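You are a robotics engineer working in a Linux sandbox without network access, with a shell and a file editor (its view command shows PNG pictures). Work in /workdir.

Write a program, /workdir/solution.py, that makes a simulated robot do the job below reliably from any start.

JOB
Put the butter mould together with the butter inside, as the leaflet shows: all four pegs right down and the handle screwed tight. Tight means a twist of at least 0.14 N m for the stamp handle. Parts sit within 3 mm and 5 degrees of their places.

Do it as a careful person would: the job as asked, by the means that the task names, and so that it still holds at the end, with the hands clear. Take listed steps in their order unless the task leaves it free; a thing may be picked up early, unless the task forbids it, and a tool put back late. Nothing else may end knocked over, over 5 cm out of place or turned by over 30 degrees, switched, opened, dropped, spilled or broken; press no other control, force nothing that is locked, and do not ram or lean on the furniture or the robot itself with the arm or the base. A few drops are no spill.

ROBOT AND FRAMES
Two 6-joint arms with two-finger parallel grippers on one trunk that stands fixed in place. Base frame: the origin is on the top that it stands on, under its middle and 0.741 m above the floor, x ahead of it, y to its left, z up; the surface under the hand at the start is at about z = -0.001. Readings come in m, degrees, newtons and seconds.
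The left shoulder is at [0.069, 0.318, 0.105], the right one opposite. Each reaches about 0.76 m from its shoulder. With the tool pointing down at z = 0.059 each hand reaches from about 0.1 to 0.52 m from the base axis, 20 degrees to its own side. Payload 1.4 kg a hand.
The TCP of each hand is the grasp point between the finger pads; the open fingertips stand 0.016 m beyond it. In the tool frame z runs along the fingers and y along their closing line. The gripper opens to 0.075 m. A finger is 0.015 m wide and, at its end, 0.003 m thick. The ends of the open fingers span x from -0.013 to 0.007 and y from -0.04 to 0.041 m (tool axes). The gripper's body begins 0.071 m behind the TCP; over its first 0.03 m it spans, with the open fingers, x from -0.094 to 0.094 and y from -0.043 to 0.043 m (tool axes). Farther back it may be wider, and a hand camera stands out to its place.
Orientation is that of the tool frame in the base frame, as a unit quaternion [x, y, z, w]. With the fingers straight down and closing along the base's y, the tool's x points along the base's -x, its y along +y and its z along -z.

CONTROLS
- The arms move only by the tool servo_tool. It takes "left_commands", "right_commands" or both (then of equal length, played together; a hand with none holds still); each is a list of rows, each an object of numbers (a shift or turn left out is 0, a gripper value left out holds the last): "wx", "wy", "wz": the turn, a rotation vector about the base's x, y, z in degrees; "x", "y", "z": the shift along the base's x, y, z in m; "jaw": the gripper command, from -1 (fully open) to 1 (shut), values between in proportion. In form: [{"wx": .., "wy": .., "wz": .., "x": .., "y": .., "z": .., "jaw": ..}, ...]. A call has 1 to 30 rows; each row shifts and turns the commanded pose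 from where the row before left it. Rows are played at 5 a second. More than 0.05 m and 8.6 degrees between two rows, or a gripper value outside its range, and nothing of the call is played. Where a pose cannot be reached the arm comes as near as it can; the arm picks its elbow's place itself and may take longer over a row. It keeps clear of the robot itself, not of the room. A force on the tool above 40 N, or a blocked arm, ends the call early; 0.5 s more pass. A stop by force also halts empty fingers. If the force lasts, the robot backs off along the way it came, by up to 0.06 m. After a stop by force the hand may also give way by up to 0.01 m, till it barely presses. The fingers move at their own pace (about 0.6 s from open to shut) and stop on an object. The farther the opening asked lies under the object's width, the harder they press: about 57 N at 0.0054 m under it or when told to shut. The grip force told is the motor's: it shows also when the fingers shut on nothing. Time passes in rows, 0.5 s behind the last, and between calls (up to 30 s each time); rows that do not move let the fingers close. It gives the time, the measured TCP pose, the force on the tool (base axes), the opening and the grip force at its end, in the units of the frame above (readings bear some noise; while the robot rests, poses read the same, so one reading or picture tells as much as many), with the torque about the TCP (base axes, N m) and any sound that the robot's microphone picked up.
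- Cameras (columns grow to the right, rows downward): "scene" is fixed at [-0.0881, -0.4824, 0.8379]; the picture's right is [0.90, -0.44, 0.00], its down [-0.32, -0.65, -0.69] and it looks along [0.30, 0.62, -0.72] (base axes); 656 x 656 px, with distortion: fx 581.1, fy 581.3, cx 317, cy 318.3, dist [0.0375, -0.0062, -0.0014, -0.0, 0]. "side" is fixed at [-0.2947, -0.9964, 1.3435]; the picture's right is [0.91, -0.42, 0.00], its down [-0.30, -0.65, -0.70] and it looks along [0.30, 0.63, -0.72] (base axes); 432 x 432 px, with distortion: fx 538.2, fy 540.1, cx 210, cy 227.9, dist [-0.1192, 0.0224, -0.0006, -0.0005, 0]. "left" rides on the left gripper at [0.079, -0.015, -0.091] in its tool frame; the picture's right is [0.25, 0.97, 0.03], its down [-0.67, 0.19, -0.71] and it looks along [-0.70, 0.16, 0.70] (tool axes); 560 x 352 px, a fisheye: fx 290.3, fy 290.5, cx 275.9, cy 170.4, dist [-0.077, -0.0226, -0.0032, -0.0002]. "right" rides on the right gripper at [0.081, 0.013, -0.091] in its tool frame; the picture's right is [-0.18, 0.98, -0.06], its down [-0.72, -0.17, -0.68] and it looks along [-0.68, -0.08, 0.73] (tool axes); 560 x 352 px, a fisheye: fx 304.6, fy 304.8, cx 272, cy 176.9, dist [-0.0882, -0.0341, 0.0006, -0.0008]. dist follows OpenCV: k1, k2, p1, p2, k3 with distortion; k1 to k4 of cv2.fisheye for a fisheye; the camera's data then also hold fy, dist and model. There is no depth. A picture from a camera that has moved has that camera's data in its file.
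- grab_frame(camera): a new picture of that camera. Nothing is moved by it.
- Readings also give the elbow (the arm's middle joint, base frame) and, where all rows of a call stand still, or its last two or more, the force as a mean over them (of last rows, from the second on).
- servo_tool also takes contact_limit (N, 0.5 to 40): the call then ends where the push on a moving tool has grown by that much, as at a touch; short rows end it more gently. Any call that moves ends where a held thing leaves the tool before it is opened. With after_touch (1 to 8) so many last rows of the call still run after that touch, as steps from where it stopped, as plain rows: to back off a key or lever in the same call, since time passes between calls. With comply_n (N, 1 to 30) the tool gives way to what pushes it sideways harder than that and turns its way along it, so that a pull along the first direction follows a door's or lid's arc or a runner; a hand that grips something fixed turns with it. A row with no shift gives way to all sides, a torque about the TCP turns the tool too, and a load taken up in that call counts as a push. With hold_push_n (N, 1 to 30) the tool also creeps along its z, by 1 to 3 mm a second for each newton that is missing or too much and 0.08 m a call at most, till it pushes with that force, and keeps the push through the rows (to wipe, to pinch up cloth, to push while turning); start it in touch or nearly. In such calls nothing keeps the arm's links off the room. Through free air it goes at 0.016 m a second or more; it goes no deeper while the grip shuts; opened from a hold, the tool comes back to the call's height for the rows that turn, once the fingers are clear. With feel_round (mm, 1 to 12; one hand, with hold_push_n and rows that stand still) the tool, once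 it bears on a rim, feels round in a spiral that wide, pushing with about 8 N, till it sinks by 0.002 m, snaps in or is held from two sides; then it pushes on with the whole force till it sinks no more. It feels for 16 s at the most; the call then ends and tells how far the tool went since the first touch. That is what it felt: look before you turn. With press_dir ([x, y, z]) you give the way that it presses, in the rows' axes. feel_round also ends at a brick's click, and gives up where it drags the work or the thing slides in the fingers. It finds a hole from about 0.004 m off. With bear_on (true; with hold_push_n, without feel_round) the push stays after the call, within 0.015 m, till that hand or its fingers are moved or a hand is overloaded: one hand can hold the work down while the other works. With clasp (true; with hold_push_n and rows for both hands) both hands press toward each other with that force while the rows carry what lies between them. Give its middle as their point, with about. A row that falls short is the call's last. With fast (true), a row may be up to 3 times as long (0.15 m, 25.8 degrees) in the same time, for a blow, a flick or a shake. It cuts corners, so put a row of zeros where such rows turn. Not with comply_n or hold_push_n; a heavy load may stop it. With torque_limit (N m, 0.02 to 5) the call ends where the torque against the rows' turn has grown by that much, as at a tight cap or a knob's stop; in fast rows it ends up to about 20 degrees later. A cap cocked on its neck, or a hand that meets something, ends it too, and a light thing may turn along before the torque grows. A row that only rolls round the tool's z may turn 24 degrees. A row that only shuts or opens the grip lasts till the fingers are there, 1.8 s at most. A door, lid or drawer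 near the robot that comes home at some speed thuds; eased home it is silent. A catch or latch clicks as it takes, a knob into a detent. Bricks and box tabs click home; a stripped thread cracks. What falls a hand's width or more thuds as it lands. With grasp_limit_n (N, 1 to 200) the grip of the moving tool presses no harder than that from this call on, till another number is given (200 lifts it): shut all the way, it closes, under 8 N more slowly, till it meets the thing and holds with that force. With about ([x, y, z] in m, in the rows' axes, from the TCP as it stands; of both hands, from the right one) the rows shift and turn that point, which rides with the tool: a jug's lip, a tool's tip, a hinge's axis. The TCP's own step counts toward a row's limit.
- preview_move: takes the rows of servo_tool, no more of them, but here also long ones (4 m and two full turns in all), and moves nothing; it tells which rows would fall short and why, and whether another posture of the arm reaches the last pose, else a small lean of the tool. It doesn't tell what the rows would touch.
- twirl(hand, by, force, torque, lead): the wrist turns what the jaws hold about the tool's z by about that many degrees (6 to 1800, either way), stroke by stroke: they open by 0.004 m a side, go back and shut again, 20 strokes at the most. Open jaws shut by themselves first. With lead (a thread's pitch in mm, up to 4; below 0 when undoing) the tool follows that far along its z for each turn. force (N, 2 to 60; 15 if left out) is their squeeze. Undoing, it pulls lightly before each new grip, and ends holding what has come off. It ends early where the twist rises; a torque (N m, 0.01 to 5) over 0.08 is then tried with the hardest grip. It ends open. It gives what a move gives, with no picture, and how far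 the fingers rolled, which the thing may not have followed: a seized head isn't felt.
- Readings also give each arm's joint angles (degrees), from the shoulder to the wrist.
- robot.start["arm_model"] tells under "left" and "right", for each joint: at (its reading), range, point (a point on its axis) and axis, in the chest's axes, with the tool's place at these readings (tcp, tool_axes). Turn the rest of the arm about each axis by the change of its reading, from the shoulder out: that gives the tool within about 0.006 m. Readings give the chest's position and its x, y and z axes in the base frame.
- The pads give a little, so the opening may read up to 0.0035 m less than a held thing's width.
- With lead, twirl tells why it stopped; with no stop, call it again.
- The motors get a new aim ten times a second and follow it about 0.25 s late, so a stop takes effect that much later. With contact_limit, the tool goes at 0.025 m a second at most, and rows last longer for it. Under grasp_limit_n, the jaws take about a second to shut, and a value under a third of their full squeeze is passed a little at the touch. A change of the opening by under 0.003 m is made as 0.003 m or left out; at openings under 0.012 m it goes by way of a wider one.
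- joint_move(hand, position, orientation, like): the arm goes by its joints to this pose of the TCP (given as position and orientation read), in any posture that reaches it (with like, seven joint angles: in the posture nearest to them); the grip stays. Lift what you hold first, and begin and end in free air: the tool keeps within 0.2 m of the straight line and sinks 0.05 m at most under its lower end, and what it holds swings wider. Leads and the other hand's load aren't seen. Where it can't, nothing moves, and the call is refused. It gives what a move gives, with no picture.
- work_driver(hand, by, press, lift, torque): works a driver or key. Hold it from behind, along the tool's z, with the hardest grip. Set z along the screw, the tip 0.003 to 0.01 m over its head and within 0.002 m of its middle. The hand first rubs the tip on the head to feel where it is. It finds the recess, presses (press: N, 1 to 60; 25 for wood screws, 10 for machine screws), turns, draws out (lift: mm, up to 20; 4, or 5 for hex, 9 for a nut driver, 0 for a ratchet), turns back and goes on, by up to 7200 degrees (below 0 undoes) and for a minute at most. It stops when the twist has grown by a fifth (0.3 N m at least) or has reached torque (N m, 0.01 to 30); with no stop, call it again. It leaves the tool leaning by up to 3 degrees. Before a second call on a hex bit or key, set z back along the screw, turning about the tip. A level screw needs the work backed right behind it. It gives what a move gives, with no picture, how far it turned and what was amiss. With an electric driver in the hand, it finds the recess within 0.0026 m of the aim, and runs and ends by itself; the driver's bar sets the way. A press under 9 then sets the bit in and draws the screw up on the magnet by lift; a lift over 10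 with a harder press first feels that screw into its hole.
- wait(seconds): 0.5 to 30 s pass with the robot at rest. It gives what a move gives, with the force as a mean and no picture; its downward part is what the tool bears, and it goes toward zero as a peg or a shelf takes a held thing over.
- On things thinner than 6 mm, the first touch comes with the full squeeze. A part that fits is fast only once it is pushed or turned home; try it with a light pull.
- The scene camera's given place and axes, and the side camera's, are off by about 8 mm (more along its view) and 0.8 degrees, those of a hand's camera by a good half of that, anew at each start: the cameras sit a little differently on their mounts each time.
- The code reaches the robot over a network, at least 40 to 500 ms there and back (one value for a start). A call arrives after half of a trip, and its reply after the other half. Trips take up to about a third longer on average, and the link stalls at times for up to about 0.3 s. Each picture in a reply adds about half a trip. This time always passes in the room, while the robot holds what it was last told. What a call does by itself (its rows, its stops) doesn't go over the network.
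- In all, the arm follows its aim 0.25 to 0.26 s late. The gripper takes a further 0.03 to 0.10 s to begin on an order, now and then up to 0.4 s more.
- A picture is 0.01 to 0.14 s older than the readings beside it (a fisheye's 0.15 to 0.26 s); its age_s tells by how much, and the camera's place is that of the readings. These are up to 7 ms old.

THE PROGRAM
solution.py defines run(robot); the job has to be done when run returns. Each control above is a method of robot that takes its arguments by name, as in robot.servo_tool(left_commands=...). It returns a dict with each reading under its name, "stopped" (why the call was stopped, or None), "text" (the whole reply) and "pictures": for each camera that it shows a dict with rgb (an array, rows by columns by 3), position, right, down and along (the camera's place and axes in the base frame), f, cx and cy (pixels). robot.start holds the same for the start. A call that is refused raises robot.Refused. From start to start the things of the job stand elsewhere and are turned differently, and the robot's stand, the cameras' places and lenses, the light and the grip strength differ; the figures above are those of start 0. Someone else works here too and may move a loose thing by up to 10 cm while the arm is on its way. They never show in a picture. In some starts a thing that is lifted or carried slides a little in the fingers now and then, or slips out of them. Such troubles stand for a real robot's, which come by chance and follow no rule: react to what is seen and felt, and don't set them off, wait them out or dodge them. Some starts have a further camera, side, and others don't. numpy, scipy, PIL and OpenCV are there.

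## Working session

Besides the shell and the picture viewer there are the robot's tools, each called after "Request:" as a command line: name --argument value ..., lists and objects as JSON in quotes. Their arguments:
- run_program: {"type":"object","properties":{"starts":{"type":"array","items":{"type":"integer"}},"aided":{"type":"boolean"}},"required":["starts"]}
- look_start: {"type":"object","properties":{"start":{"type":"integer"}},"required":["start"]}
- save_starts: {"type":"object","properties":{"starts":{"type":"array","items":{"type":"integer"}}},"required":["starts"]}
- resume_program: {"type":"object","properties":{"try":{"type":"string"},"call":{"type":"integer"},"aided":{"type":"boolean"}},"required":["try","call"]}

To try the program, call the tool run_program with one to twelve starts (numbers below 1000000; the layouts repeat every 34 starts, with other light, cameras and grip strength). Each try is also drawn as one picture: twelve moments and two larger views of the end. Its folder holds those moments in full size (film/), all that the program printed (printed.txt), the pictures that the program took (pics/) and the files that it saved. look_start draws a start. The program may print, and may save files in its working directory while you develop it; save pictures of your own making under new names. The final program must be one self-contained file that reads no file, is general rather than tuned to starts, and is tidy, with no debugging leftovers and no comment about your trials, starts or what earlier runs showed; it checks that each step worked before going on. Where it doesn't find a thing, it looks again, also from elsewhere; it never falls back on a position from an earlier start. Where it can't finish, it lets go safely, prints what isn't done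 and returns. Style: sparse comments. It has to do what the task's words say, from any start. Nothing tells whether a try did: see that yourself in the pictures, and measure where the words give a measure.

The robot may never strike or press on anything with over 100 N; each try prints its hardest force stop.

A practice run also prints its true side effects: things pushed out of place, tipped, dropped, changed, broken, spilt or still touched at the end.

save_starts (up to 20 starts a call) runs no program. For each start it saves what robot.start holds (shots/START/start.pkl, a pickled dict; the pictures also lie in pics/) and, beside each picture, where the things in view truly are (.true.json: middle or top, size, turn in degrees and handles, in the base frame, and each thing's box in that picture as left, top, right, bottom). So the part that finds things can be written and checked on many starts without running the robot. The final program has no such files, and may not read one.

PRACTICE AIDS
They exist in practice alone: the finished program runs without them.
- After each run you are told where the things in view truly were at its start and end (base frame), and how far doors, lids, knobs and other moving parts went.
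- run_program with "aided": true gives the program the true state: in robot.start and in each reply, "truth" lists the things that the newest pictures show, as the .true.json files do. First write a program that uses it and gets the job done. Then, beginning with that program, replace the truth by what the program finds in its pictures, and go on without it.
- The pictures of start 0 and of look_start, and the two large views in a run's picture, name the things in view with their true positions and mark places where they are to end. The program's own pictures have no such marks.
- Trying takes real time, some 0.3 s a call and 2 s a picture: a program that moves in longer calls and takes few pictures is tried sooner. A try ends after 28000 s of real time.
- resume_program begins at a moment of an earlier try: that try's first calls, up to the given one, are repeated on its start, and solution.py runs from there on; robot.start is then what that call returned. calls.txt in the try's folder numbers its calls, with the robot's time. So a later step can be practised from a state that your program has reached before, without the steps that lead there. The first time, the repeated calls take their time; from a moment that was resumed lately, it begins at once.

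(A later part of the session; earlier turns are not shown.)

```bash
cd /workdir && cat src/h_search.py src/i_survey.py
```

```text
# ---------------------------------------------------------------- finding things by colour and outline

# Mean and spread of (log red/green, log green/blue, log green), and how far each follows the table's tint.
PAINTS = {
    "table": ((-0.26, 0.18, 4.65), (0.06, 0.05, 0.4), 1.0),
    "pale": ((0.05, 0.31, 5.0), (0.07, 0.11, 0.4), 0.5),
    "red": ((0.34, 0.41, 4.2), (0.11, 0.14, 0.5), 0.4),
    "dark": ((0.15, 0.25, 3.45), (0.1, 0.14, 0.5), 0.4),
    "white": ((-0.02, 0.06, 5.35), (0.05, 0.06, 0.25), 0.4),
    "black": ((-0.05, -0.02, 3.9), (0.07, 0.09, 0.6), 0.4),
}


def paint_shares(view):
    """For each pixel, how likely each paint is."""
    if view.paints is None:
        red, green, blue = np.log(view.picture.smooth + 12).transpose(2, 0, 1)
        tint = np.dstack([red - green, green - blue, green])
        grid = np.mgrid[0:720:12, -700:700:12, 0:1].reshape(3, 1, -1).T
        samples, inside = view.picture.sample(tint, apply(inv(view.eye()), grid))
        samples = samples[inside & (samples[..., 0] < -0.1) & (samples[..., 1] > -0.02) & (samples[..., 2] > 3.9)]
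        cast = np.median(samples, 0) - PAINTS["table"][0] if len(samples) > 20 else np.zeros(3)
        odds = np.dstack([(1 + norm((tint - mean - follows * cast) / spread) ** 2 / 8) ** -5.5 / np.prod(spread)
                          for mean, spread, follows in PAINTS.values()])
        share = dict(zip(PAINTS, (odds / odds.sum(-1, keepdims=True)).transpose(2, 0, 1)))
        share["brown"] = share["pale"] + share["red"]
        darker = (cv2.morphologyEx(blue, cv2.MORPH_CLOSE, np.ones((61, 61))) - blue - 0.1) * 4
        share["print"] = (share["brown"] + share["dark"]) * darker.clip(0, 1)
        share["paper"] = (share["white"] + share["pale"]) * (1 - darker.clip(0, 1))
        view.paints = {paint: values.astype(np.float16) for paint, values in share.items()}
    return view.paints


def fill(image, corners, value):
    cv2.fillConvexPoly(image, cv2.convexHull((corners * 8).clip(-3e4, 3e4).astype(np.int32)), value, shift=3)


def unexplained(view, things, paints):
    """The shares of some paints, less what these things and the arms account for."""
    picture, back = view.picture, inv(view.eye())
    masks = np.ones((len(paints),) + picture.rgb.shape[:2], np.uint8)
    for thing in things:
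        for solid in thing.shape.solids:
            points = np.vstack([solid.points, solid.points[solid.ends].mean(1)])
            pixels, inside = picture.project(apply(back @ thing.world(), points))
            for mask, paint in zip(masks[1:], paints[1:]):
                if inside.any() and (paint == solid.paint or thing.kind == "leaflet"):
                    fill(mask, pixels, 0)
    for arm, q, width in view.postures:
        if arm is not view.arm:
            centres, radii = arm.balls(q[None], width)
            for centre, radius in zip(apply(back, centres[0]), radii):
                pixel, inside = picture.project(centre)
                for mask in masks[1:] if inside else ():
                    cv2.circle(mask, pixel.astype(int).tolist(), int(picture.f * radius / norm(centre)), 0, -1)
    for node in gripper(Node(None, inv(view.mount())), view.width)[1:] if view.arm else ():
        for solid, mask in itertools.product(node.shape.solids, masks):
            fill(mask, picture.project(apply(node.seen(), solid.points))[0], 0)
    masks = cv2.erode(np.dstack(masks), np.ones((5, 5), np.uint8))
    return np.dstack([paint_shares(view)[paint] for paint in paints]).astype(np.float32) * masks


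def grain(image, faint):
    """Edges as doubled directions, so that it does not matter which side is the brighter."""
    down, across = np.gradient(image, axis=(0, 1))
    doubled = ((across + 1j * down) ** 2).sum(-1)
    return np.dstack([doubled.real, doubled.imag]) / (abs(doubled)[..., None] + faint ** 2)


def proposals(view, family, others, spots, turns, strange=None, tile=150):
    """Slides the painted silhouette of a family over tiles of the table. Gives (score, move), the best first.

    The turns, about the family's middle, may also raise it. Given a mask of strange edges, the outline counts too."""
    solids = [(apply(t.world(), s.points), s.paint) for t in family for s in t.shape.solids]
    points = np.vstack([p for p, _ in solids])
    middle = (points.min(0) + points.max(0)) / 2
    radius = norm(points - middle).max()
    centres = np.array([p.mean(0) for p, _ in solids])
    prints = [(apply(family[0].T, corners), "print") for corners in PRINTS if family[0].kind == "leaflet"]
    paints = ["table"] + sorted({paint for _, paint in solids + prints})
    shares, eye = unexplained(view, others, paints), view.eye()
    pitch = max(radius / 24, 2.5) if strange is None else 1 + radius / 45
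    found = []
    for spot in np.c_[spots, np.full(len(spots), middle[2])]:
        above = eye[:3, 3] - spot
        if above[2] < max(0.3 * norm(above), points[:, 2].max() - middle[2] + 25):
            continue
        half = int(min(radius * norm(above) / above[2], 1.6 * radius) / pitch) + 4
        span = np.arange(-half - int(tile / 2 / pitch) - 1, half + int(tile / 2 / pitch) + 2) * pitch
        plane = apply(inv(eye), np.dstack([*np.meshgrid(span, span), np.zeros((len(span),) * 2)]) + spot)
        patch, inside = view.picture.sample(shares, plane)
        patch *= inside[..., None]
        if strange is not None and inside[half:-half, half:-half].any():
            edges = grain(np.log(view.picture.sample(view.picture.smooth, plane)[0] + 30), 0.06)
            edges *= (view.picture.sample(strange, plane)[0] * inside)[..., None]
            patch = np.dstack([patch, cv2.GaussianBlur(edges, (0, 0), 0.8)]).astype(np.float32)
        elif (patch[half:-half, half:-half, 1:].sum(-1) > 0.5).sum() < 12:
            continue
        for T in turns:
            turned = pose(above * T[2, 3] / above[2], T[:3, :3]) @ pose(-middle)
            label = np.zeros((2 * half + 1,) * 2, np.uint8)
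            order = np.argsort(2 * centres[:, 2] - norm(apply(turned, centres) - above))
            for p, paint in [solids[i] for i in order] + prints:
                p = apply(turned, p)
                shadow = above[:2] + (p - above)[:, :2] * above[2] / (above[2] - p[:, 2:])
                fill(label, shadow / pitch + half, paints.index(paint))
            body = label > 0
            rim = (cv2.dilate(label, np.ones((7, 7), np.uint8)) > 0) & ~body
            body, rim = body / (body.sum() + 1), rim / (rim.sum() + 1)
            template = np.dstack([0.2 * rim - body] + [body * (0.3 + 0.7 * (label == k)) - rim for k in range(1, len(paints))])
            if prints:
                paper, printed = [(label == k) / ((label == k).sum() + 1) for k in (1, 2)]
                template = np.dstack([template[..., 0], 0.5 * paper - 0.3 * printed - 0.1 * rim, 0.8 * (printed - paper)])
            elif patch.shape[2] > len(paints):
                outline = grain(np.sign(body)[..., None], 0.1)
                template = np.dstack([0.5 * template, outline / (norm(outline).sum() + 1)])
            _, score, _, (u, v) = cv2.minMaxLoc(cv2.matchTemplate(patch, template.astype(np.float32), cv2.TM_CCORR))
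            found.append((score, pose(spot + (span[u + half], span[v + half], 0)) @ turned))
    return sorted(found, key=first, reverse=True)


# ---------------------------------------------------------------- looking round

TABLE = np.array([(x, y) for x in range(50, 810, 150) for y in range(-750, 760, 150)])
GROUND = np.mgrid[-200:900:12, -900:900:12, 0:1].T[0]
HAUNTS = np.array([(x, y, 15) for x in range(60, 620, 180) for y in range(-630, 640, 180)])
YAWS = {"leaflet": range(0, 360, 12), "board": range(0, 180, 10), "rack": range(0, 360, 10), "jar": [0],
        "peg holder": range(0, 180, 10), "handle": range(0, 360, 20), "peg": range(0, 360, 15)}
FIXED, RAW, TUNED = (5, 0.5), (8, 3), (1.5, 0.4)  # how far off a camera's pose may be
WIDE, NARROW = (18, 10, 5, 3), (8, 4, 3)
IN_HAND = np.array([1.2, 0.4, 0.8, 0.7, 2, 0.7])

# The poses in which a part rests on a level face.
RESTS = {
    "long side": [pose()],
    "end piece": [pose()],
    "peg": [pose(Z * 7) @ turn(Y * 90) @ pose(-Z * 34)],
    "butter": [pose()],
    "stamp": [pose()],
    "handle": [pose(Z * 16.2) @ turn(Y * 85) @ pose(-Z * 25), pose()],
}


def slides(*ranges):
    """Moves of a part between the pads: sideways, downward, and tipping."""
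    return np.array([pose(PAD + (x, 0, z), rot(Y * tilt)) @ pose(-PAD) for x, z, tilt in itertools.product(*ranges)])


# The slides that are tried where less than a share of a held part's outline is seen.
PLATE_SLIDES = [(0.83, slides(range(-16, 17, 8), range(-7, 15, 7), range(-36, 37, 12)))]
SLIDES = [(0.6, slides((0, -5, 5), (0, 6), (0, -12, 12))), (0.42, slides((0, -5, 5), (0, 6), (-24, 24, -36, 36)))]


def tumbles(part, height):
    """The ways in which a part may have come to lie or lean on something so high, as turns about its middle."""
    if part.kind in ("peg", "handle"):
        angles = [(0, pitch, yaw) for pitch in range(0, 181, 22)
                  for yaw in np.linspace(0, 360, int(1 + 26 * np.sin(pitch * RAD)), endpoint=False)]
    else:
        angles = itertools.product(range(0, 360 if part.kind == "stamp" else 180, 30), (0, -20, 20, -50, 50, 90), range(0, 180, 12))
    corners = part.shape.points - part.shape.centre
    return [pose(Z * (height - (corners @ R[2]).min() - part.shape.centre[2]), R) for R in attitudes(angles)]


def toppled(shape, T):
    """The pose turned about the middle, so that the face under the middle lies level."""
    planes, centre = Solid(shape.points).planes, apply(T, shape.centre)
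    face = T[:3, :3] @ planes[(planes[:, :3] @ T[2, :3] / (planes @ np.r_[shape.centre, 1])).argmax(), :3]
    return pose(centre, rot(unit(np.cross(Z, face)) * angle(face, -Z))) @ pose(-centre) @ T


def assemblage(kind):
    """A thing as it rests on the table, with what it holds."""
    root = Thing(kind, pose())
    if kind == "rack":
        return [root] + [Thing(plate, pose((0, y, 10)), root, (4, 0.6, 0.3, 2, 0.3, 0.7)) for plate, y, _ in SLOTS]
    if kind == "peg holder":
        return [root] + [Thing("peg", pose((x, 0, 6)), root, (0.7, 0.7, 0.3, 1.2, 1.2, 0)) for x in (-69, -23, 23, 69)]
    return [root]


def around(point):
    return point[:2] + np.array(list(itertools.product((-65, 65), repeat=2)))


def leeway(root, shift, yaw):
    """A loose part may lie on something. What has been found level is taken to stay so."""
    give = min(shift, 3) * (root.kind in RESTS)
    tilt = give * (abs(root.T[2, :3]).max() < 0.9999)
    return shift, shift, give, tilt, tilt, yaw


class Lookout(Scene):
    def __init__(self, robot):
        super().__init__(robot)
        self.tuned = []
        self.board = None
        balls = [arm.balls(arm.q[None], arm.width) for arm in self.arms]
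        rings = [ring(r + 20, 0) + c for centres, radii in balls for c, r in zip(centres[0], radii)]
        self.ground = np.vstack(rings + [ring(125, 0) + foot for foot in FOOT.values()])[:, :2]

    def doubt(self, view):
        return FIXED if not view.arm else TUNED if view.arm in self.tuned else RAW

    def make_way(self, arm):
        if not self.other(arm).held:
            self.park(self.other(arm))

    def note_table(self, view):
        """Widens the known part of the table by what a view shows. Beyond it there may be a wall."""
        share, inside = view.picture.sample(paint_shares(view)["table"].astype(np.float32), apply(inv(view.eye()), GROUND))
        seen = inside & (share > 0.7) & (unit(view.eye()[:3, 3] - GROUND)[..., 2] > 0.3)
        self.ground = np.vstack([self.ground, GROUND[cv2.erode(seen.astype(np.uint8), np.ones((3, 3))) > 0, :2]])
        self.walls = ConvexHull(self.ground).equations
        return view

    def sweep(self):
        """Pictures of the whole table, from high above it and from the fixed cameras."""
        def roomy(q):
            return self.clearance(arm, q[None], 75)[0] > 10

        views = []
        for camera, data in self.robot.start["pictures"].items():
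            self.note_table(View(data, self.arms, next((a for a in self.arms if a.hand == camera), None)))
        for arm in self.arms:
            arm.parking = TUCKED + arm.q * (1, 0, 0, 0, 0, 1)
            arm.follow([arm.parking])
            self.note_table(self.view(arm.hand))
        for arm in self.arms:
            for swing, width in ((-65, 75), (-25, 8), (15, 75), (55, 30)):
                postures = TUCKED + arm.outward * np.array([(swing - less, 0, 0, 0, 30, -90) for less in (0, 15, 30)])
                for q in list(filter(roomy, postures))[:1]:
                    arm.open(width)
                    self.travel(arm, q)
                    views.append(self.note_table(self.view(arm.hand)))
            arm.open()
            arm.parking = next(filter(roomy, TUCKED + np.outer(range(65, -11, -15), np.eye(6)[0]) * arm.outward), arm.parking)
            log("parking", arm.parking, len(views))  #DEV
            self.park(arm)
        return views + [self.note_table(self.view(camera)) for camera in self.robot.start["pictures"] if camera not in HANDS]

    def fit_mount(self, arm, views):
        """Corrects the hand camera's place by where it sees the fingers."""
        def tools(mount, reaches):
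            for view in views:
                nodes = gripper(Node(None, inv(mount), spread=(4, 0.2)), view.width, traced=True)
                fit(view.picture, nodes, reaches)
                yield nodes[2].support + nodes[3].support, nodes[0]

        best = max(tools(arm.mount, (30, 20, 10, 5, 3)), key=first)[1].T
        shifts = [offset(best, tool.T) for _, tool in tools(inv(best), (5, 3, 3))]
        arm.mount = inv(best @ twist(np.median(shifts, 0)))

    def face(self, point, near, slant=0):
        """Turns a hand's camera on a point from a new place, the line of sight changed by slant. Gives the arm, or None."""
        def sameness(q):
            before, after = (arm.place(np.array([arm.q, q])) @ arm.mount)[:, :3, 3] - point
            return abs(angle(before, after) - slant) + angle(after, Z) / 4 if slant else abs(norm(q - arm.q) - 40)

        for arm in sorted(self.tuned or self.arms, key=lambda a: (not a.held, norm(FOOT[a.hand] - point))):
            self.make_way(arm)
            if not arm.held and arm.width < 70:
                arm.open()
            for q in sorted(self.viewpoints(arm, point, near, 12 + 3 * slant), key=sameness):
                if self.route(arm, q, 40) is not None:
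                    self.travel(arm, q, 40)
                    return arm
        return None

    def glimpse(self, point, near, slant=0):
        arm = self.face(point, near, slant)
        return [self.view(arm.hand)] if arm else []

    def find(self, views, family, spots, least, yaws=None):
        """Moves the family to where the views show it best. Tells whether they do."""
        root, others = family[0], [t for t in self.things if t not in family]
        before, leads = root.T, []
        turns = [turn(Z * yaw) for yaw in yaws or YAWS.get(root.kind, range(0, 180, 12))]
        for view, root.T in itertools.product(views, RESTS.get(root.kind, [before])):
            leads += [(score, move @ root.T, view) for score, move in proposals(view, family, others, spots, turns)[:3]]
        best = None
        top = (0, 0)  #DEV
        for score, root.T, view in sorted(leads, key=first, reverse=True)[:12]:
            spreads = {**dict.fromkeys(family), root: leeway(root, 15, 8)}
            match = Match(view, others + family, spreads, self.doubt(view), (14, 8, 5, 3))
            top = max(top, (score, match.support(*family)), key=sum)  #DEV
            if score + match.support(*family) > least:
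                least, best = score + match.support(*family), match
        root.T = before
        if best:
            best.accept()
        log("find", root.kind, bool(best), "%.2f+%.2f" % top, root.centre(), best and best.view.arm and best.view.arm.hand, error(root))  #DEV
        return best is not None

    def confirm(self, family, yaws=None):
        """Tells whether a closer view shows the family at the same place."""
        root = family[0]
        for _ in range(2):
            before = root.centre()
            views = self.glimpse(before, 190 + root.shape.radius)
            if self.find(views, family, [before[:2]], 1.2, yaws) and norm(root.centre() - before) < 35:
                return True
        return False

    def hunt(self, family, points, yaws=None):
        """Looks at one point after the other until the family is found."""
        return any(self.find(self.glimpse(point, 250 + family[0].shape.radius), family, around(point), 1.2, yaws)
                   and self.confirm(family, yaws) for point in points)

    def align(self, view, others):
        """Corrects a view by the things that it shows, and marks where it has none of their edges."""
        spreads = {t: t.spread if t.parent else leeway(t, 1.5, 0.6) for t in others if t.kind not in ("leaflet", "jar")}
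        match = Match(view, others, spreads, TUNED, NARROW)
        view.slack = match.tool() @ inv(view.unslacked())
        view.strange = np.ones(view.picture.rgb.shape[:2], np.float32)
        for node in filter(lambda node: node.shape, match.shapes):
            u, v = view.picture.project(trace(view.picture, node, match.shapes, 1.0)[0])[0].round().astype(int).T
            view.strange[v, u] = 0
        view.strange = cv2.erode(view.strange, np.ones((3, 3)))

    def grounded(self, part, T, view):
        """The pose moved along the line of sight until the part touches something."""
        depths = np.arange(-60, 31)
        shifts = np.outer(depths, unit(apply(T, part.shape.centre) - view.eye()[:3, 3]))
        gaps = self.distance(apply(T, part.shape.outposts) + shifts[:, None], [part]).min(1)
        return pose(shifts[(abs(gaps) + abs(depths) / 6).argmin()]) @ T

    def leads(self, view, part, point):
        """The likeliest poses of a fallen part near a point, not all of them at one place."""
        def ray(T):
            return unit(apply(T, part.shape.centre) - view.eye()[:3, 3])

        others, leads, found = [t for t in self.things if t is not part], [], []
        for spots, height in ((around(point), 8), ([self.board.centre()[:2]], 84)):
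            if norm(spots[0] - point[:2]) < 200:
                found += proposals(view, [Thing(part.kind, pose())], others, spots, tumbles(part, height), view.strange)
        for _, T in sorted(found, key=first, reverse=True)[:300]:
            if len(leads) < 24 and sum(norm(ray(T) - ray(lead)) < 0.1 for lead in leads) < 10:
                leads.append(self.grounded(part, T, view))
        return leads

    def weigh(self, views, part, T, lying=False):
        """Fits a guess at a part's pose to one view after the other. Gives its merit, how many views show it, and the pose."""
        if lying:
            T = self.grounded(part, toppled(part.shape, T), views[0])
        scatter, matches = np.diag(np.square(level(12, 12, 0.01 if lying else 12))), []
        least = scatter / 150
        for view, reaches in [(view, (12, 6, 3)) for view in views] + [(view, (4, 3)) for view in views]:
            matches.append(Match(view, self.things, {part: scatter}, (2.5, 0.4), reaches, {part: T}))
            T, pivot = matches[-1].pose(part), matches[-1].nodes[part].parent
            axes = np.kron(np.eye(2), pivot.T[:3, :3])
            scatter = axes @ pivot.scatter @ axes.T + least
        matches = matches[len(views):]
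        counts = np.array([match.nodes[part].count for match in matches])
        merit = counts @ [match.merit(part) for match in matches] / (counts.sum() + 4) + 0.06 * lying
        afloat = abs(self.distance(apply(T, part.shape.outposts), [part]).min()) * (norm(offset(part.origin, T)[:5]) > 6)
        return merit - np.clip(afloat - 4, 0, 5) / 50, sum(match.support(part) > 0.5 for match in matches), T

    def recover(self, part, point):
        """Tells whether two views agree on a loose part near a point, however it lies."""
        views, guesses = [], [part.origin]
        for near in (260, 190, 190, 220):
            views = self.glimpse(point, near + part.shape.radius, 35) + views[:1]
            if not views:
                break
            self.align(views[0], [t for t in self.things if t is not part])
            fits = sorted((self.weigh(views, part, T) for T in guesses + self.leads(views[0], part, point)), key=first)
            merit, shown, T = max(fits + [self.weigh(views, part, T, True) for *_, T in fits[-4:]], key=first)
            point, guesses = apply(T, part.shape.centre), [part.origin, T]
            log("recover", part.kind, "%.2f" % merit, shown, point, round(angle(T[:3, 2], Z)), error(Thing(part.kind, T)))  #DEV
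            if merit < 0.6:
                break
            if merit > 0.72 and shown == 2:
                part.rest(None, T)
                return True
        return False

    def seek(self, root):
        """Finds a thing again that was moved or has fallen."""
        last = root.centre() * (1, 1, 0) + Z * 20
        points = [last] * 3 + sorted(HAUNTS, key=lambda point: norm(point - last))
        if root.kind in RESTS:
            found = any(self.recover(root, point) for point in points[1:10] + points)
        else:
            found = self.hunt(self.family(root), points, range(-40, 41, 8))
        if not found:
            raise Trouble(f"the {root.kind} is not to be found")

    def discover(self, views, kind):
        family = assemblage(kind)
        if not (self.find(views, family, TABLE, 1.15) and self.confirm(family) or self.hunt(family, sorted(HAUNTS, key=norm) * 2)):
            raise Trouble(f"the {kind} is not to be found")
        self.things += family
        return family[0]

    def sight_board(self, arm, reaches):
        """The readings, the tool's pose as seen from the board, and its weights. None if the board is not seen."""
        view, board = self.view(arm.hand), self.board
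        match = Match(view, self.things, {board: None}, (12, 4), reaches)
        if match.support(board) < 0.65:
            if not self.find([view], [board], around(board.centre()), 1.35, range(-40, 41, 8)):
                return None
            match = Match(view, self.things, {board: None}, (12, 4), (6, 3))
        scatter = match.slack.scatter + np.diag([0.4] * 3 + [0.15] * 3) ** 2
        return view.read, view.way, inv(board.T) @ match.tool(), np.linalg.inv(np.linalg.cholesky(scatter))

    def tune(self, arm):
        """Learns the arm's errors from views of the board. Two odd views in a row mean that the board was moved."""
        board, known = self.board, self.board.T
        self.make_way(arm)
        postures = self.viewpoints(arm, board.centre(), 235, 300)
        postures = postures[np.argsort(-postures[:, 1])[:max((postures[:, 1] > -32).sum(), 60)]]
        sightings, used, odd = [], [], 0
        for _ in range(min(28, len(postures))):
            apart = norm((postures[:, None] - (used or [np.median(postures, 0)])) / (1, 1, 1, 1, 1, 2.5)).min(1)
            used.append(postures[apart.argmax() if used else apart.argmin()])
            path, before = self.route(arm, used[-1], 50), board.centre()
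            if path is None or not arm.follow(path):
                continue
            sighting = self.sight_board(arm, (40, 25, 12, 6, 3, 3)[min(len(sightings), 2):])
            if not sighting:
                continue
            sightings = sightings * bool(norm(board.centre() - before) < 15) + [sighting]
            placed, misfits = arm.calibrate(sightings, board.T, 25)
            log("tune", arm.hand, misfits, placed[:3, 3], arm.errors[0])  #DEV
            odd = (odd + 1) * (misfits[-1] >= max(misfits.max(), 5))
            if misfits.max() > 5 and len(sightings) > 1:
                del sightings[misfits.argmax()]
                if odd == 2:
                    sightings, odd = [sighting], 0
                placed, _ = arm.calibrate(sightings, board.T, 25)
            board.T = placed
            if len(sightings) == 8:
                break
        if len(sightings) > 5:
            if self.tuned and norm(offset(known, board.T)) < 14:
                board.T, _ = arm.calibrate(sightings, known, 0.5)
            self.tuned.append(arm)

    def survey(self):
        views = self.sweep()
        for arm in self.arms:
            self.fit_mount(arm, [view for view in views if view.arm is arm])
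        for kind in ("leaflet", "jar", "tile"):
            family = assemblage(kind)
            self.things += family * self.find(views, family, TABLE, 1.25)
        behind = next((t.T[:2, 1] for t in self.things if t.kind == "leaflet"), X[:2])  # the leaflet has its back to the wall
        self.walls = self.walls[self.walls[:, :2] @ behind > 0.7]
        self.board = self.discover(views, "board")
        for arm in sorted(self.arms, key=lambda a: norm(FOOT[a.hand] - self.board.centre())):
            self.tune(arm)
        if not self.tuned:
            raise Trouble("no hand sees the board well enough")
        for thing in self.things[:-1]:
            self.find(views, [thing], [thing.centre()[:2]], 1.25)
        for kind in ("rack", "peg holder", "butter", "stamp", "handle"):
            self.discover(views, kind)

    def look(self, arm, root, wide=False, loose=()):
        """Updates a thing, what stands on it and what the hand holds from a new picture."""
        view, family, held = self.view(arm.hand), self.family(root), arm.held
        spreads = {t: t.spread for t in family + self.family(held)}
        if root:
            spreads[root] = leeway(root, 6, 3) if wide else leeway(root, 1.5, 0.6)
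        spreads.update(loose)
        match = Match(view, self.things, spreads, TUNED, WIDE if wide else NARROW)
        log("look", "%.2f" % match.support(*family), "slack", offset(pose(), match.slack.T), *["| %s %.2f/%d %s" % (t.kind, match.support(t), match.nodes[t].count, offset(t.T, match.pose(t))) for t in spreads if t is root or t is held or t in loose])  #DEV
        if root and match.support(*family) < 0.5:
            raise Lost(root)
        match.accept()
        arm.slack = view.slack
        if held:
            for enough, moves in PLATE_SLIDES if held.kind in PLATES else SLIDES:
                margin = 0.07 if held.kind in PLATES else 0.17 + 5 / (match.nodes[held].count + 5)
                self.refit(match, held, moves @ held.T, IN_HAND * (3, 1, 4, 1, 3, 1), enough, margin)
            arm.blind = (arm.blind + 1) * (match.support(held) < 0.42)
            if arm.blind:
                raise Lost(held)
        return match

    def refit(self, match, part, guesses, spread, enough, margin):
        """Unless a match shows enough of a part, moves the part to a guess that the picture shows clearly better."""
        if match.support(part) < enough:
            best = max((Match(match.view, self.things, {part: spread}, None, (12, 6, 3), {part: T}) for T in guesses),
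                       key=lambda other: other.support(part))
            log("slide? %s %.2f -> %.2f" % (part.kind, match.support(part), best.support(part)), offset(part.T, best.pose(part)), "TAKEN" * int(best.support(part) > max(match.support(part) + margin, 0.55)))  #DEV
            if best.support(part) > max(match.support(part) + margin, 0.55):
                part.rest(part.parent, best.pose(part), 1.5 * np.array(part.spread))
                match.nodes[part] = best.nodes[part]
```

```bash
cd /workdir; cat show.py | head -30; python3 show.py 030_start311 2 1.5 p28 p29 p30 p33
```

```text
"""show.py RUN cols scale [crop=x,y,w,h] ids: mN match after, bN match before, pN plain picture"""
from dev import *
r=Run(sys.argv[1]);k=float(sys.argv[3]);ims=[];crop=None;ids=[]
for a in sys.argv[4:]:
    if a.startswith('crop'): crop=[int(float(v)*k) for v in a[5:].split(',')];continue
    p,ns=(r.pic(int(a[1:])),[]) if a[0]=='p' else r.nodes(int(a[1:]),a[0]=='m')
    im=draw(p,ns,k,4)
    if p.fisheye: im=im[::-1,::-1]
    if crop: im=im[crop[1]:crop[1]+crop[3],crop[0]:crop[0]+crop[2]]
    ims.append(im);ids.append(a)
mont(ims,int(sys.argv[2]),'/workdir/pics/m.png',flip=False,labels=ids)
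```

View /workdir/pics/m.png

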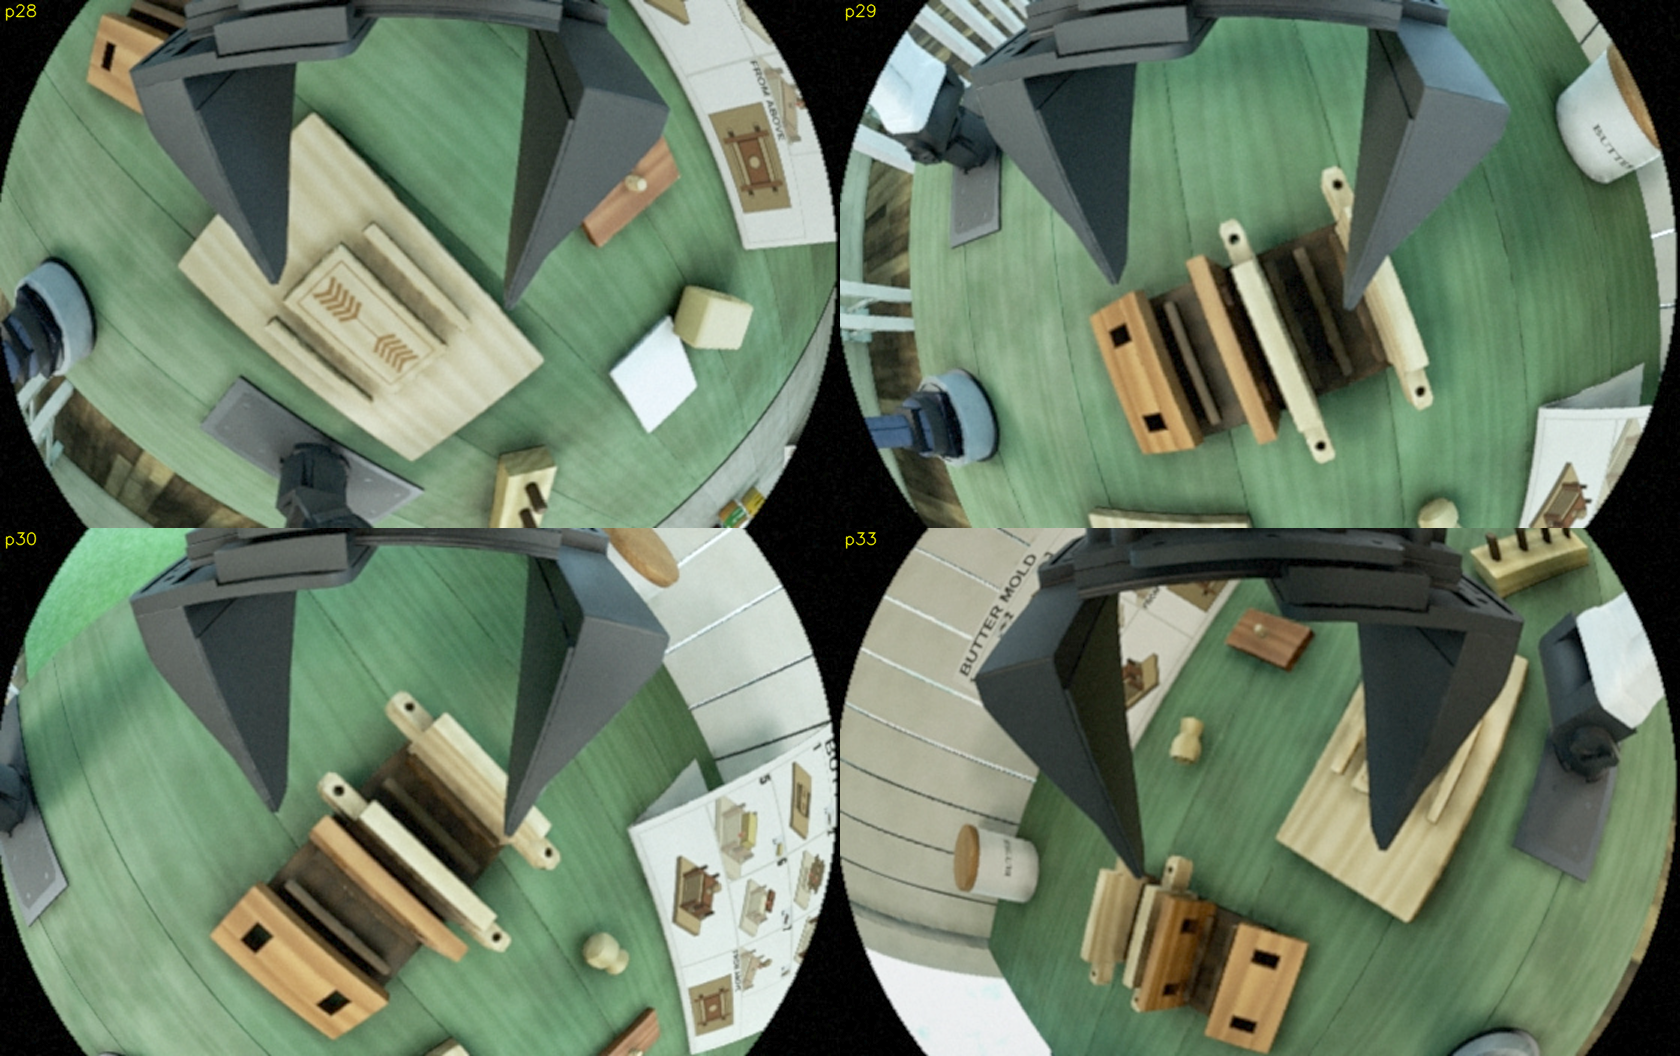

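View /workdir/runs/030_start311/film.png

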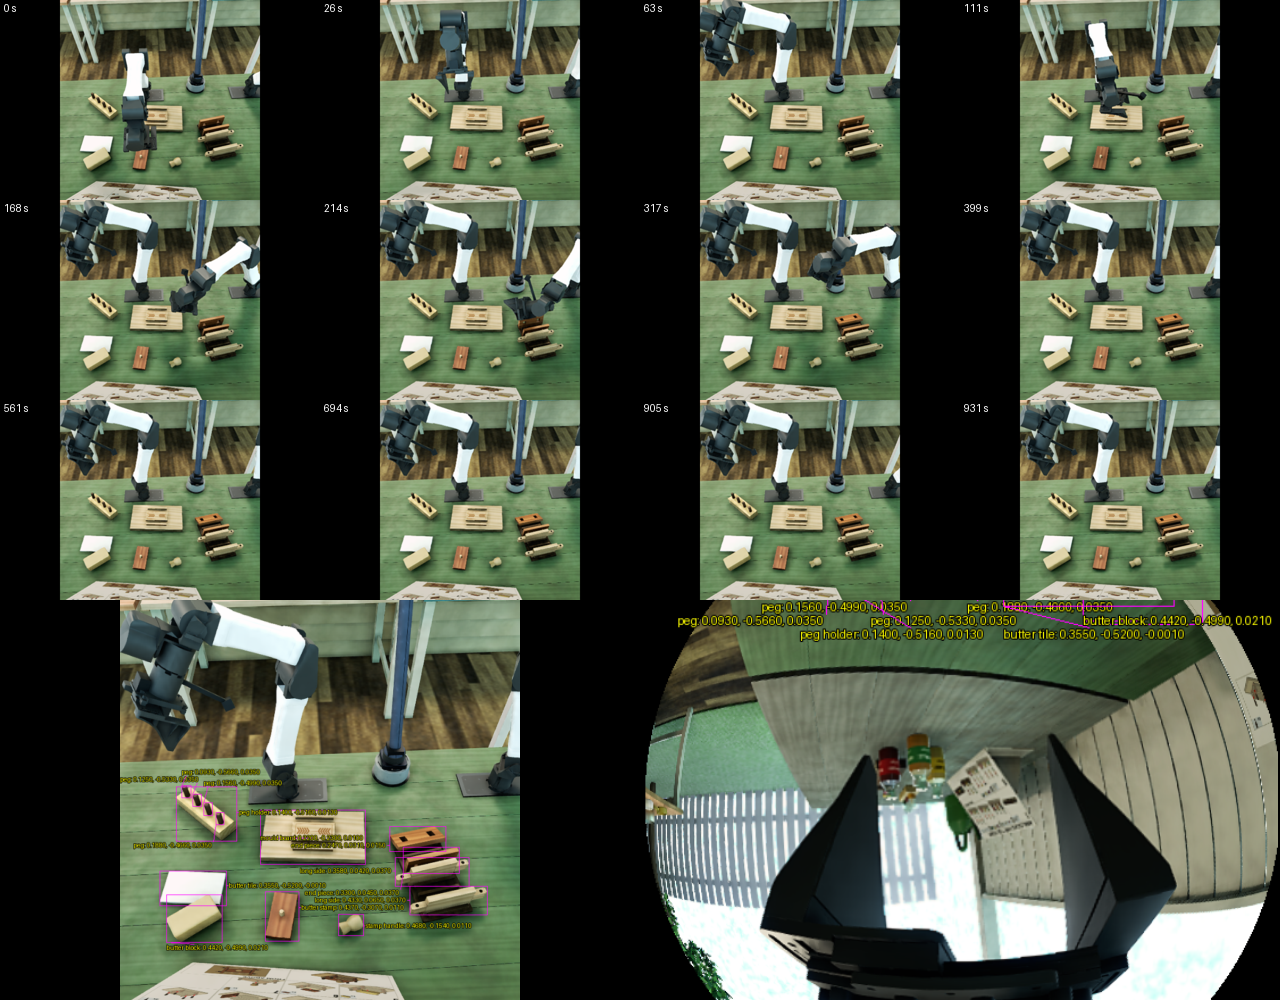

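```bash
cd /workdir && cat src/z_dev.py | head -120; sed -n 1,60p dev.py | cut -c1-200
```

```text
# ================================================================ development only
import pickle, time, traceback
np.set_printoptions(precision=1, suppress=True, linewidth=200)
D = type("D", (), dict(pics=[], matches=[], calls=0, clock=0, truth=None, moves=[], out=None, states={}, forces=[], scene=None))


def log(*a):
    D.out = D.out or open("dev.txt", "w")
    print(f"[{D.calls} {D.clock:.0f}s p{len(D.pics) - 1} m{len(D.matches) - 1}]", *a, file=D.out, flush=True)


class Spy:
    def __init__(s, robot):
        s.r, s.start, s.Refused = robot, robot.start, robot.Refused

    def __getattr__(s, name):
        def f(**k):
            r = getattr(s.r, name)(**k)
            D.calls += 1
            D.clock = r.get("clock", D.clock)
            if name == "grab_frame":
                D.truth = r.get("truth")
                d = dict(r["pictures"][k["camera"]], truth=D.truth, camera=k["camera"])
                r["pictures"][k["camera"]]["index"] = len(D.pics)
                D.pics.append(dict(d, rgb=cv2.imencode(".jpg", np.asarray(d["rgb"]), [1, 97, cv2.IMWRITE_JPEG_SAMPLING_FACTOR, cv2.IMWRITE_JPEG_SAMPLING_FACTOR_444])[1]))
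            else:
                D.forces.append((D.calls, r.get("left_force"), r.get("right_force"), r.get("left_torque"), r.get("right_torque")))
                odd = [l for l in r["text"].splitlines() if not l.startswith(("clock", "left_", "right_", "chest", "left joints", "right joints", "stops so far"))]
                if odd or r.get("stopped"):
                    log("SAYS", name, odd, r.get("stopped"))
            return r
        return f


_view, _match, _follow, _step = View.__init__, Match.__init__, Arm.follow, Arm.step


def view_init(s, data, arms, arm=None):
    _view(s, data, arms, arm)
    s.index = data.get("index")
    if s.index is not None:
        D.pics[s.index]["arms"] = [(a.read, a.way, a.width, a.q) for a in arms]


def match_init(s, view, things, spreads, doubt, reaches, guesses=()):
    things = list(things)
    _match(s, view, things, spreads, doubt, reaches, guesses)
    D.matches.append(dict(pic=view.index, mount=view.mount(), tool=view.slack @ view.unslacked(), width=getattr(view, "width", None), doubt=doubt, reaches=reaches, slack=s.slack.T,
                          things=[(t.kind, things.index(t.parent) if t.parent in things else -1 if t.parent is None else -2, s.nodes[t].parent.prior @ s.nodes[t].T, s.pose(t), t in spreads, spreads.get(t), s.nodes[t].support, s.nodes[t].count) for t in things]))


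def follow(s, path, *a, **k):
    q = s.q
    ok = _follow(s, path, *a, **k)
    D.moves.append(("follow", s.hand, D.calls, q, np.array(path), s.q, s.angles(s.command), s.reply[s.hand + "_force"], a, k))
    return ok


def step(s, change, *a, **k):
    q = s.q
    ok = _step(s, change, *a, **k)
    D.moves.append(("step", s.hand, D.calls, q, change, s.q, s.angles(s.command), s.reply[s.hand + "_force"], a, k))
    return ok


View.__init__, Match.__init__, Arm.follow, Arm.step = view_init, match_init, follow, step


def checkpoint(job, tag):
    idx = lambda p: -1 if p is None else job.things.index(p) if isinstance(p, Thing) else p.hand
    D.states[D.calls] = dict(arms=[{k: getattr(a, k) for k in ("errors", "slack", "way", "doubt", "load", "mount", "command", "grip_width", "shy", "parking")} for a in job.arms],
                             tuned=[a.hand for a in job.tuned], walls=job.walls, things=[(t.kind, t.T, idx(t.parent), {k: v for k, v in vars(t).items() if k not in ("kind", "T", "parent", "shape")}) for t in job.things])
    log("CHECKPOINT", tag)


def restore(job, S):
    for a, d in zip(job.arms, S["arms"]):
        vars(a).update(d)
        a.note(a.reply)
    job.walls = S["walls"]
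    job.tuned = [a for a in job.arms if a.hand in S["tuned"]]
    job.things = [Thing(k, T) for k, T, *_ in S["things"]]
    for t, (_, _, p, more) in zip(job.things, S["things"]):
        vars(t).update(more)
        t.parent = None if p == -1 else job.arms[HANDS.index(p)] if p in HANDS else job.things[p]
        if p in HANDS:
            t.parent.held = t
    job.board = next(t for t in job.things if t.kind == "board")


def resumed(job, seat):
    if not RESUME or getattr(D, "live", 0):
        return False
    for t in job.things:
        if t.kind == seat.kind and t.parent is seat.base and norm((t.T - seat.T)[:3, 3]) < 25:
            seat.part, seat.filled = t, True
            job.seats.append(seat)
            return True
    D.live = 1
    seat.part = next((a.held for a in job.arms if a.held), None)


NAMES = {'board': 'mould board', 'rack': 'slotted holder', 'butter': 'butter block', 'stamp': 'butter stamp', 'handle': 'stamp handle', 'tile': 'butter tile', 'jar': 'stoneware jar'}


def error(thing, seat=None):
    """truth minus estimate; with a seat, in the board's frame"""
    def near(t):
        c = [(np.array(u["centre"]) * 1000, u) for u in D.truth or [] if u["name"] == NAMES.get(t.kind, t.kind)]
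        return min(c, key=lambda p: norm(p[0] - t.centre())) if c else (None, None)
    D.z = next((u["foot_top_z"][0] * 1000 for u in D.truth or [] if u["name"] == "mould board"), getattr(D, "z", 0))
    p, u = near(thing)
    if p is None:
        return ""
    if seat and seat.base and near(seat.root)[0] is not None:
        b, v = near(seat.root)
        yaw = v["yaw"] + 180 * round((heading(seat.root.T[:, 0]) - v["yaw"]) / 180)
        p = apply(inv(flat(*b[:2], D.z, yaw)), p)
import pickle,sys,os,glob,json
exec(open('/workdir/src/a_geom.py').read())
from mont import mont
np.set_printoptions(precision=2,suppress=True,linewidth=170)
def rays(pic,uv):
    K=np.array([[pic.scale[0],0,pic.middle[0]],[0,pic.scale[1],pic.middle[1]],[0,0,1]])
    uv=np.asarray(uv,float).reshape(-1,1,2)
    p=(cv2.fisheye.undistortPoints(uv,K,pic.dist) if pic.fisheye else cv2.undistortPoints(uv,K,pic.dist))[:,0]
    return unit(np.c_[p,np.ones(len(p))])
def rectify(pic,T,xr,yr,res):
    "T: plane pose in camera"
    xs=np.arange(xr[0],xr[1],res);ys=np.arange(yr[1],yr[0],-res)
    G=np.stack([*np.meshgrid(xs,ys),np.zeros((len(ys),len(xs)))],-1)
    uv,ok=pic.project(apply(T,G))
    return cv2.remap(pic.rgb,uv.astype(np.float32),None,cv2.INTER_CUBIC)
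def ticks(im,xr,yr,res,step=5):
    im=im.copy()
    for x in range(int(np.ceil(xr[0]/step))*step,int(xr[1]),step):
        for y in range(int(np.ceil(yr[0]/step))*step,int(yr[1]),step):
            u,v=int(round((x-xr[0])/res)),int(round((yr[1]-y)/res))
            cv2.circle(im,(u,v),1,(0,255,255) if x%(2*step)==0 and y%(2*step)==0 else (0,90,255),-1)
            if x%(2*step)==0: cv2.putText(im,str(x),(u-8,10),0,.35,(255,255,255))
            if y%(2*step)==0: cv2.putText(im,str(y),(0,v+4),0,.35,(255,255,255))
    return im
def readT(r,h): return pose(np.array(r[h+'_position'])*1000,Rotation.from_quat(r[h+'_orientation']).as_matrix())
exec(open('/workdir/src/c_fit.py').read())
def draw(pic,nodes,scale=2,step=3):
    im=cv2.resize(pic.rgb,None,fx=scale,fy=scale,interpolation=cv2.INTER_CUBIC)
    for n in nodes:
        if n.shape:
            P,_,o,_=trace(pic,n,nodes,step)
            for (u,v),k in zip(pic.project(P)[0],o):
                cv2.circle(im,(int(((u+.5)*scale-.5)*16),int(((v+.5)*scale-.5)*16)),10,(0,0,255) if not n.traced else (255,0,255) if k else (0,255,255),-1,cv2.LINE_AA,4)
    return im
def load(run): return pickle.load(open(f'runs/{run}/log.pkl','rb'))[0]
def tpose(e,name,i=0):
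    t=[t for t in e['truth'] if t['name']==name][i]
    return flat(t['centre'][0]*1000,t['centre'][1]*1000,t['foot_top_z'][0]*1000,t['yaw'])
import scipy.sparse as sp, scipy.sparse.linalg as spl
_S=Shape.__init__
def _init(self,solids,marks=()):
    _S(self,solids,marks);self.allp=np.vstack([self.points,*marks])
Shape.__init__=_init
def pfit(scenes,build,par,sig,reaches=(5,3,3,3),verbose=True):
    """scenes: (picture,nodes); node.name selects the shape from build(par). Shared Node objects share poses. 'bias' px: shift of edges toward the dark side"""
    par0=dict(par);keys=[k for k in par if sig.get(k,3)>0]
    free=[]
    for _,ns in scenes:
        free+=[n for n in ns if n.spread is not None and not any(n is m for m in free)]
    col={id(n):len(keys)+1+6*i for i,n in enumerate(free)};N=len(keys)+1+6*len(free)
    for reach in reaches:
        S=build(par);dS={}
        for k in keys:
            S2=build({**par,k:par[k]+.01})
            for nm in S: dS.setdefault(nm,[]).append((S2[nm].allp-S[nm].allp)/.01)
        dS={k:np.array(v) for k,v in dS.items()}
        idx={nm:norm(S[nm].ends[:,:,None]-S[nm].allp).argmin(-1) for nm in S}
        Js=[];PL=[];W=[]
        for pic,ns in scenes:
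            for n in ns:
```

```bash
cd /workdir && sed -n 58,90p runs/030_start311/calls.txt | cut -c1-220; ls runs/030_start311/film; ls runs | grep -E "start(5|39|73|107|141)$"
```

```text
58 147.9 s servo_tool
59 152.0 s servo_tool
60 152.1 s grab_frame
61 159.1 s servo_tool
62 160.7 s servo_tool
63 162.2 s servo_tool
64 168.5 s servo_tool
65 168.6 s grab_frame
66 175.7 s servo_tool
67 178.1 s servo_tool
68 178.2 s grab_frame
69 182.0 s servo_tool
70 182.2 s grab_frame
71 189.4 s servo_tool
72 194.0 s servo_tool
73 194.1 s grab_frame
74 201.4 s servo_tool
75 206.8 s servo_tool
76 206.9 s grab_frame
77 214.0 s servo_tool
78 215.2 s servo_tool
79 215.3 s grab_frame
80 222.4 s servo_tool
81 222.5 s grab_frame
82 229.6 s servo_tool
83 229.7 s grab_frame
84 248.0 s servo_tool
85 248.1 s grab_frame
86 251.2 s servo_tool
87 251.3 s grab_frame
88 256.3 s servo_tool
89 257.8 s servo_tool
90 262.8 s servo_tool
00_0s.png
01_26s.png
02_63s.png
03_111s.png
04_168s.png
05_214s.png
06_317s.png
07_399s.png
08_561s.png
09_694s.png
10_905s.png
11_931s.png
014_start5
015_start5
017_start5
024_start5
```

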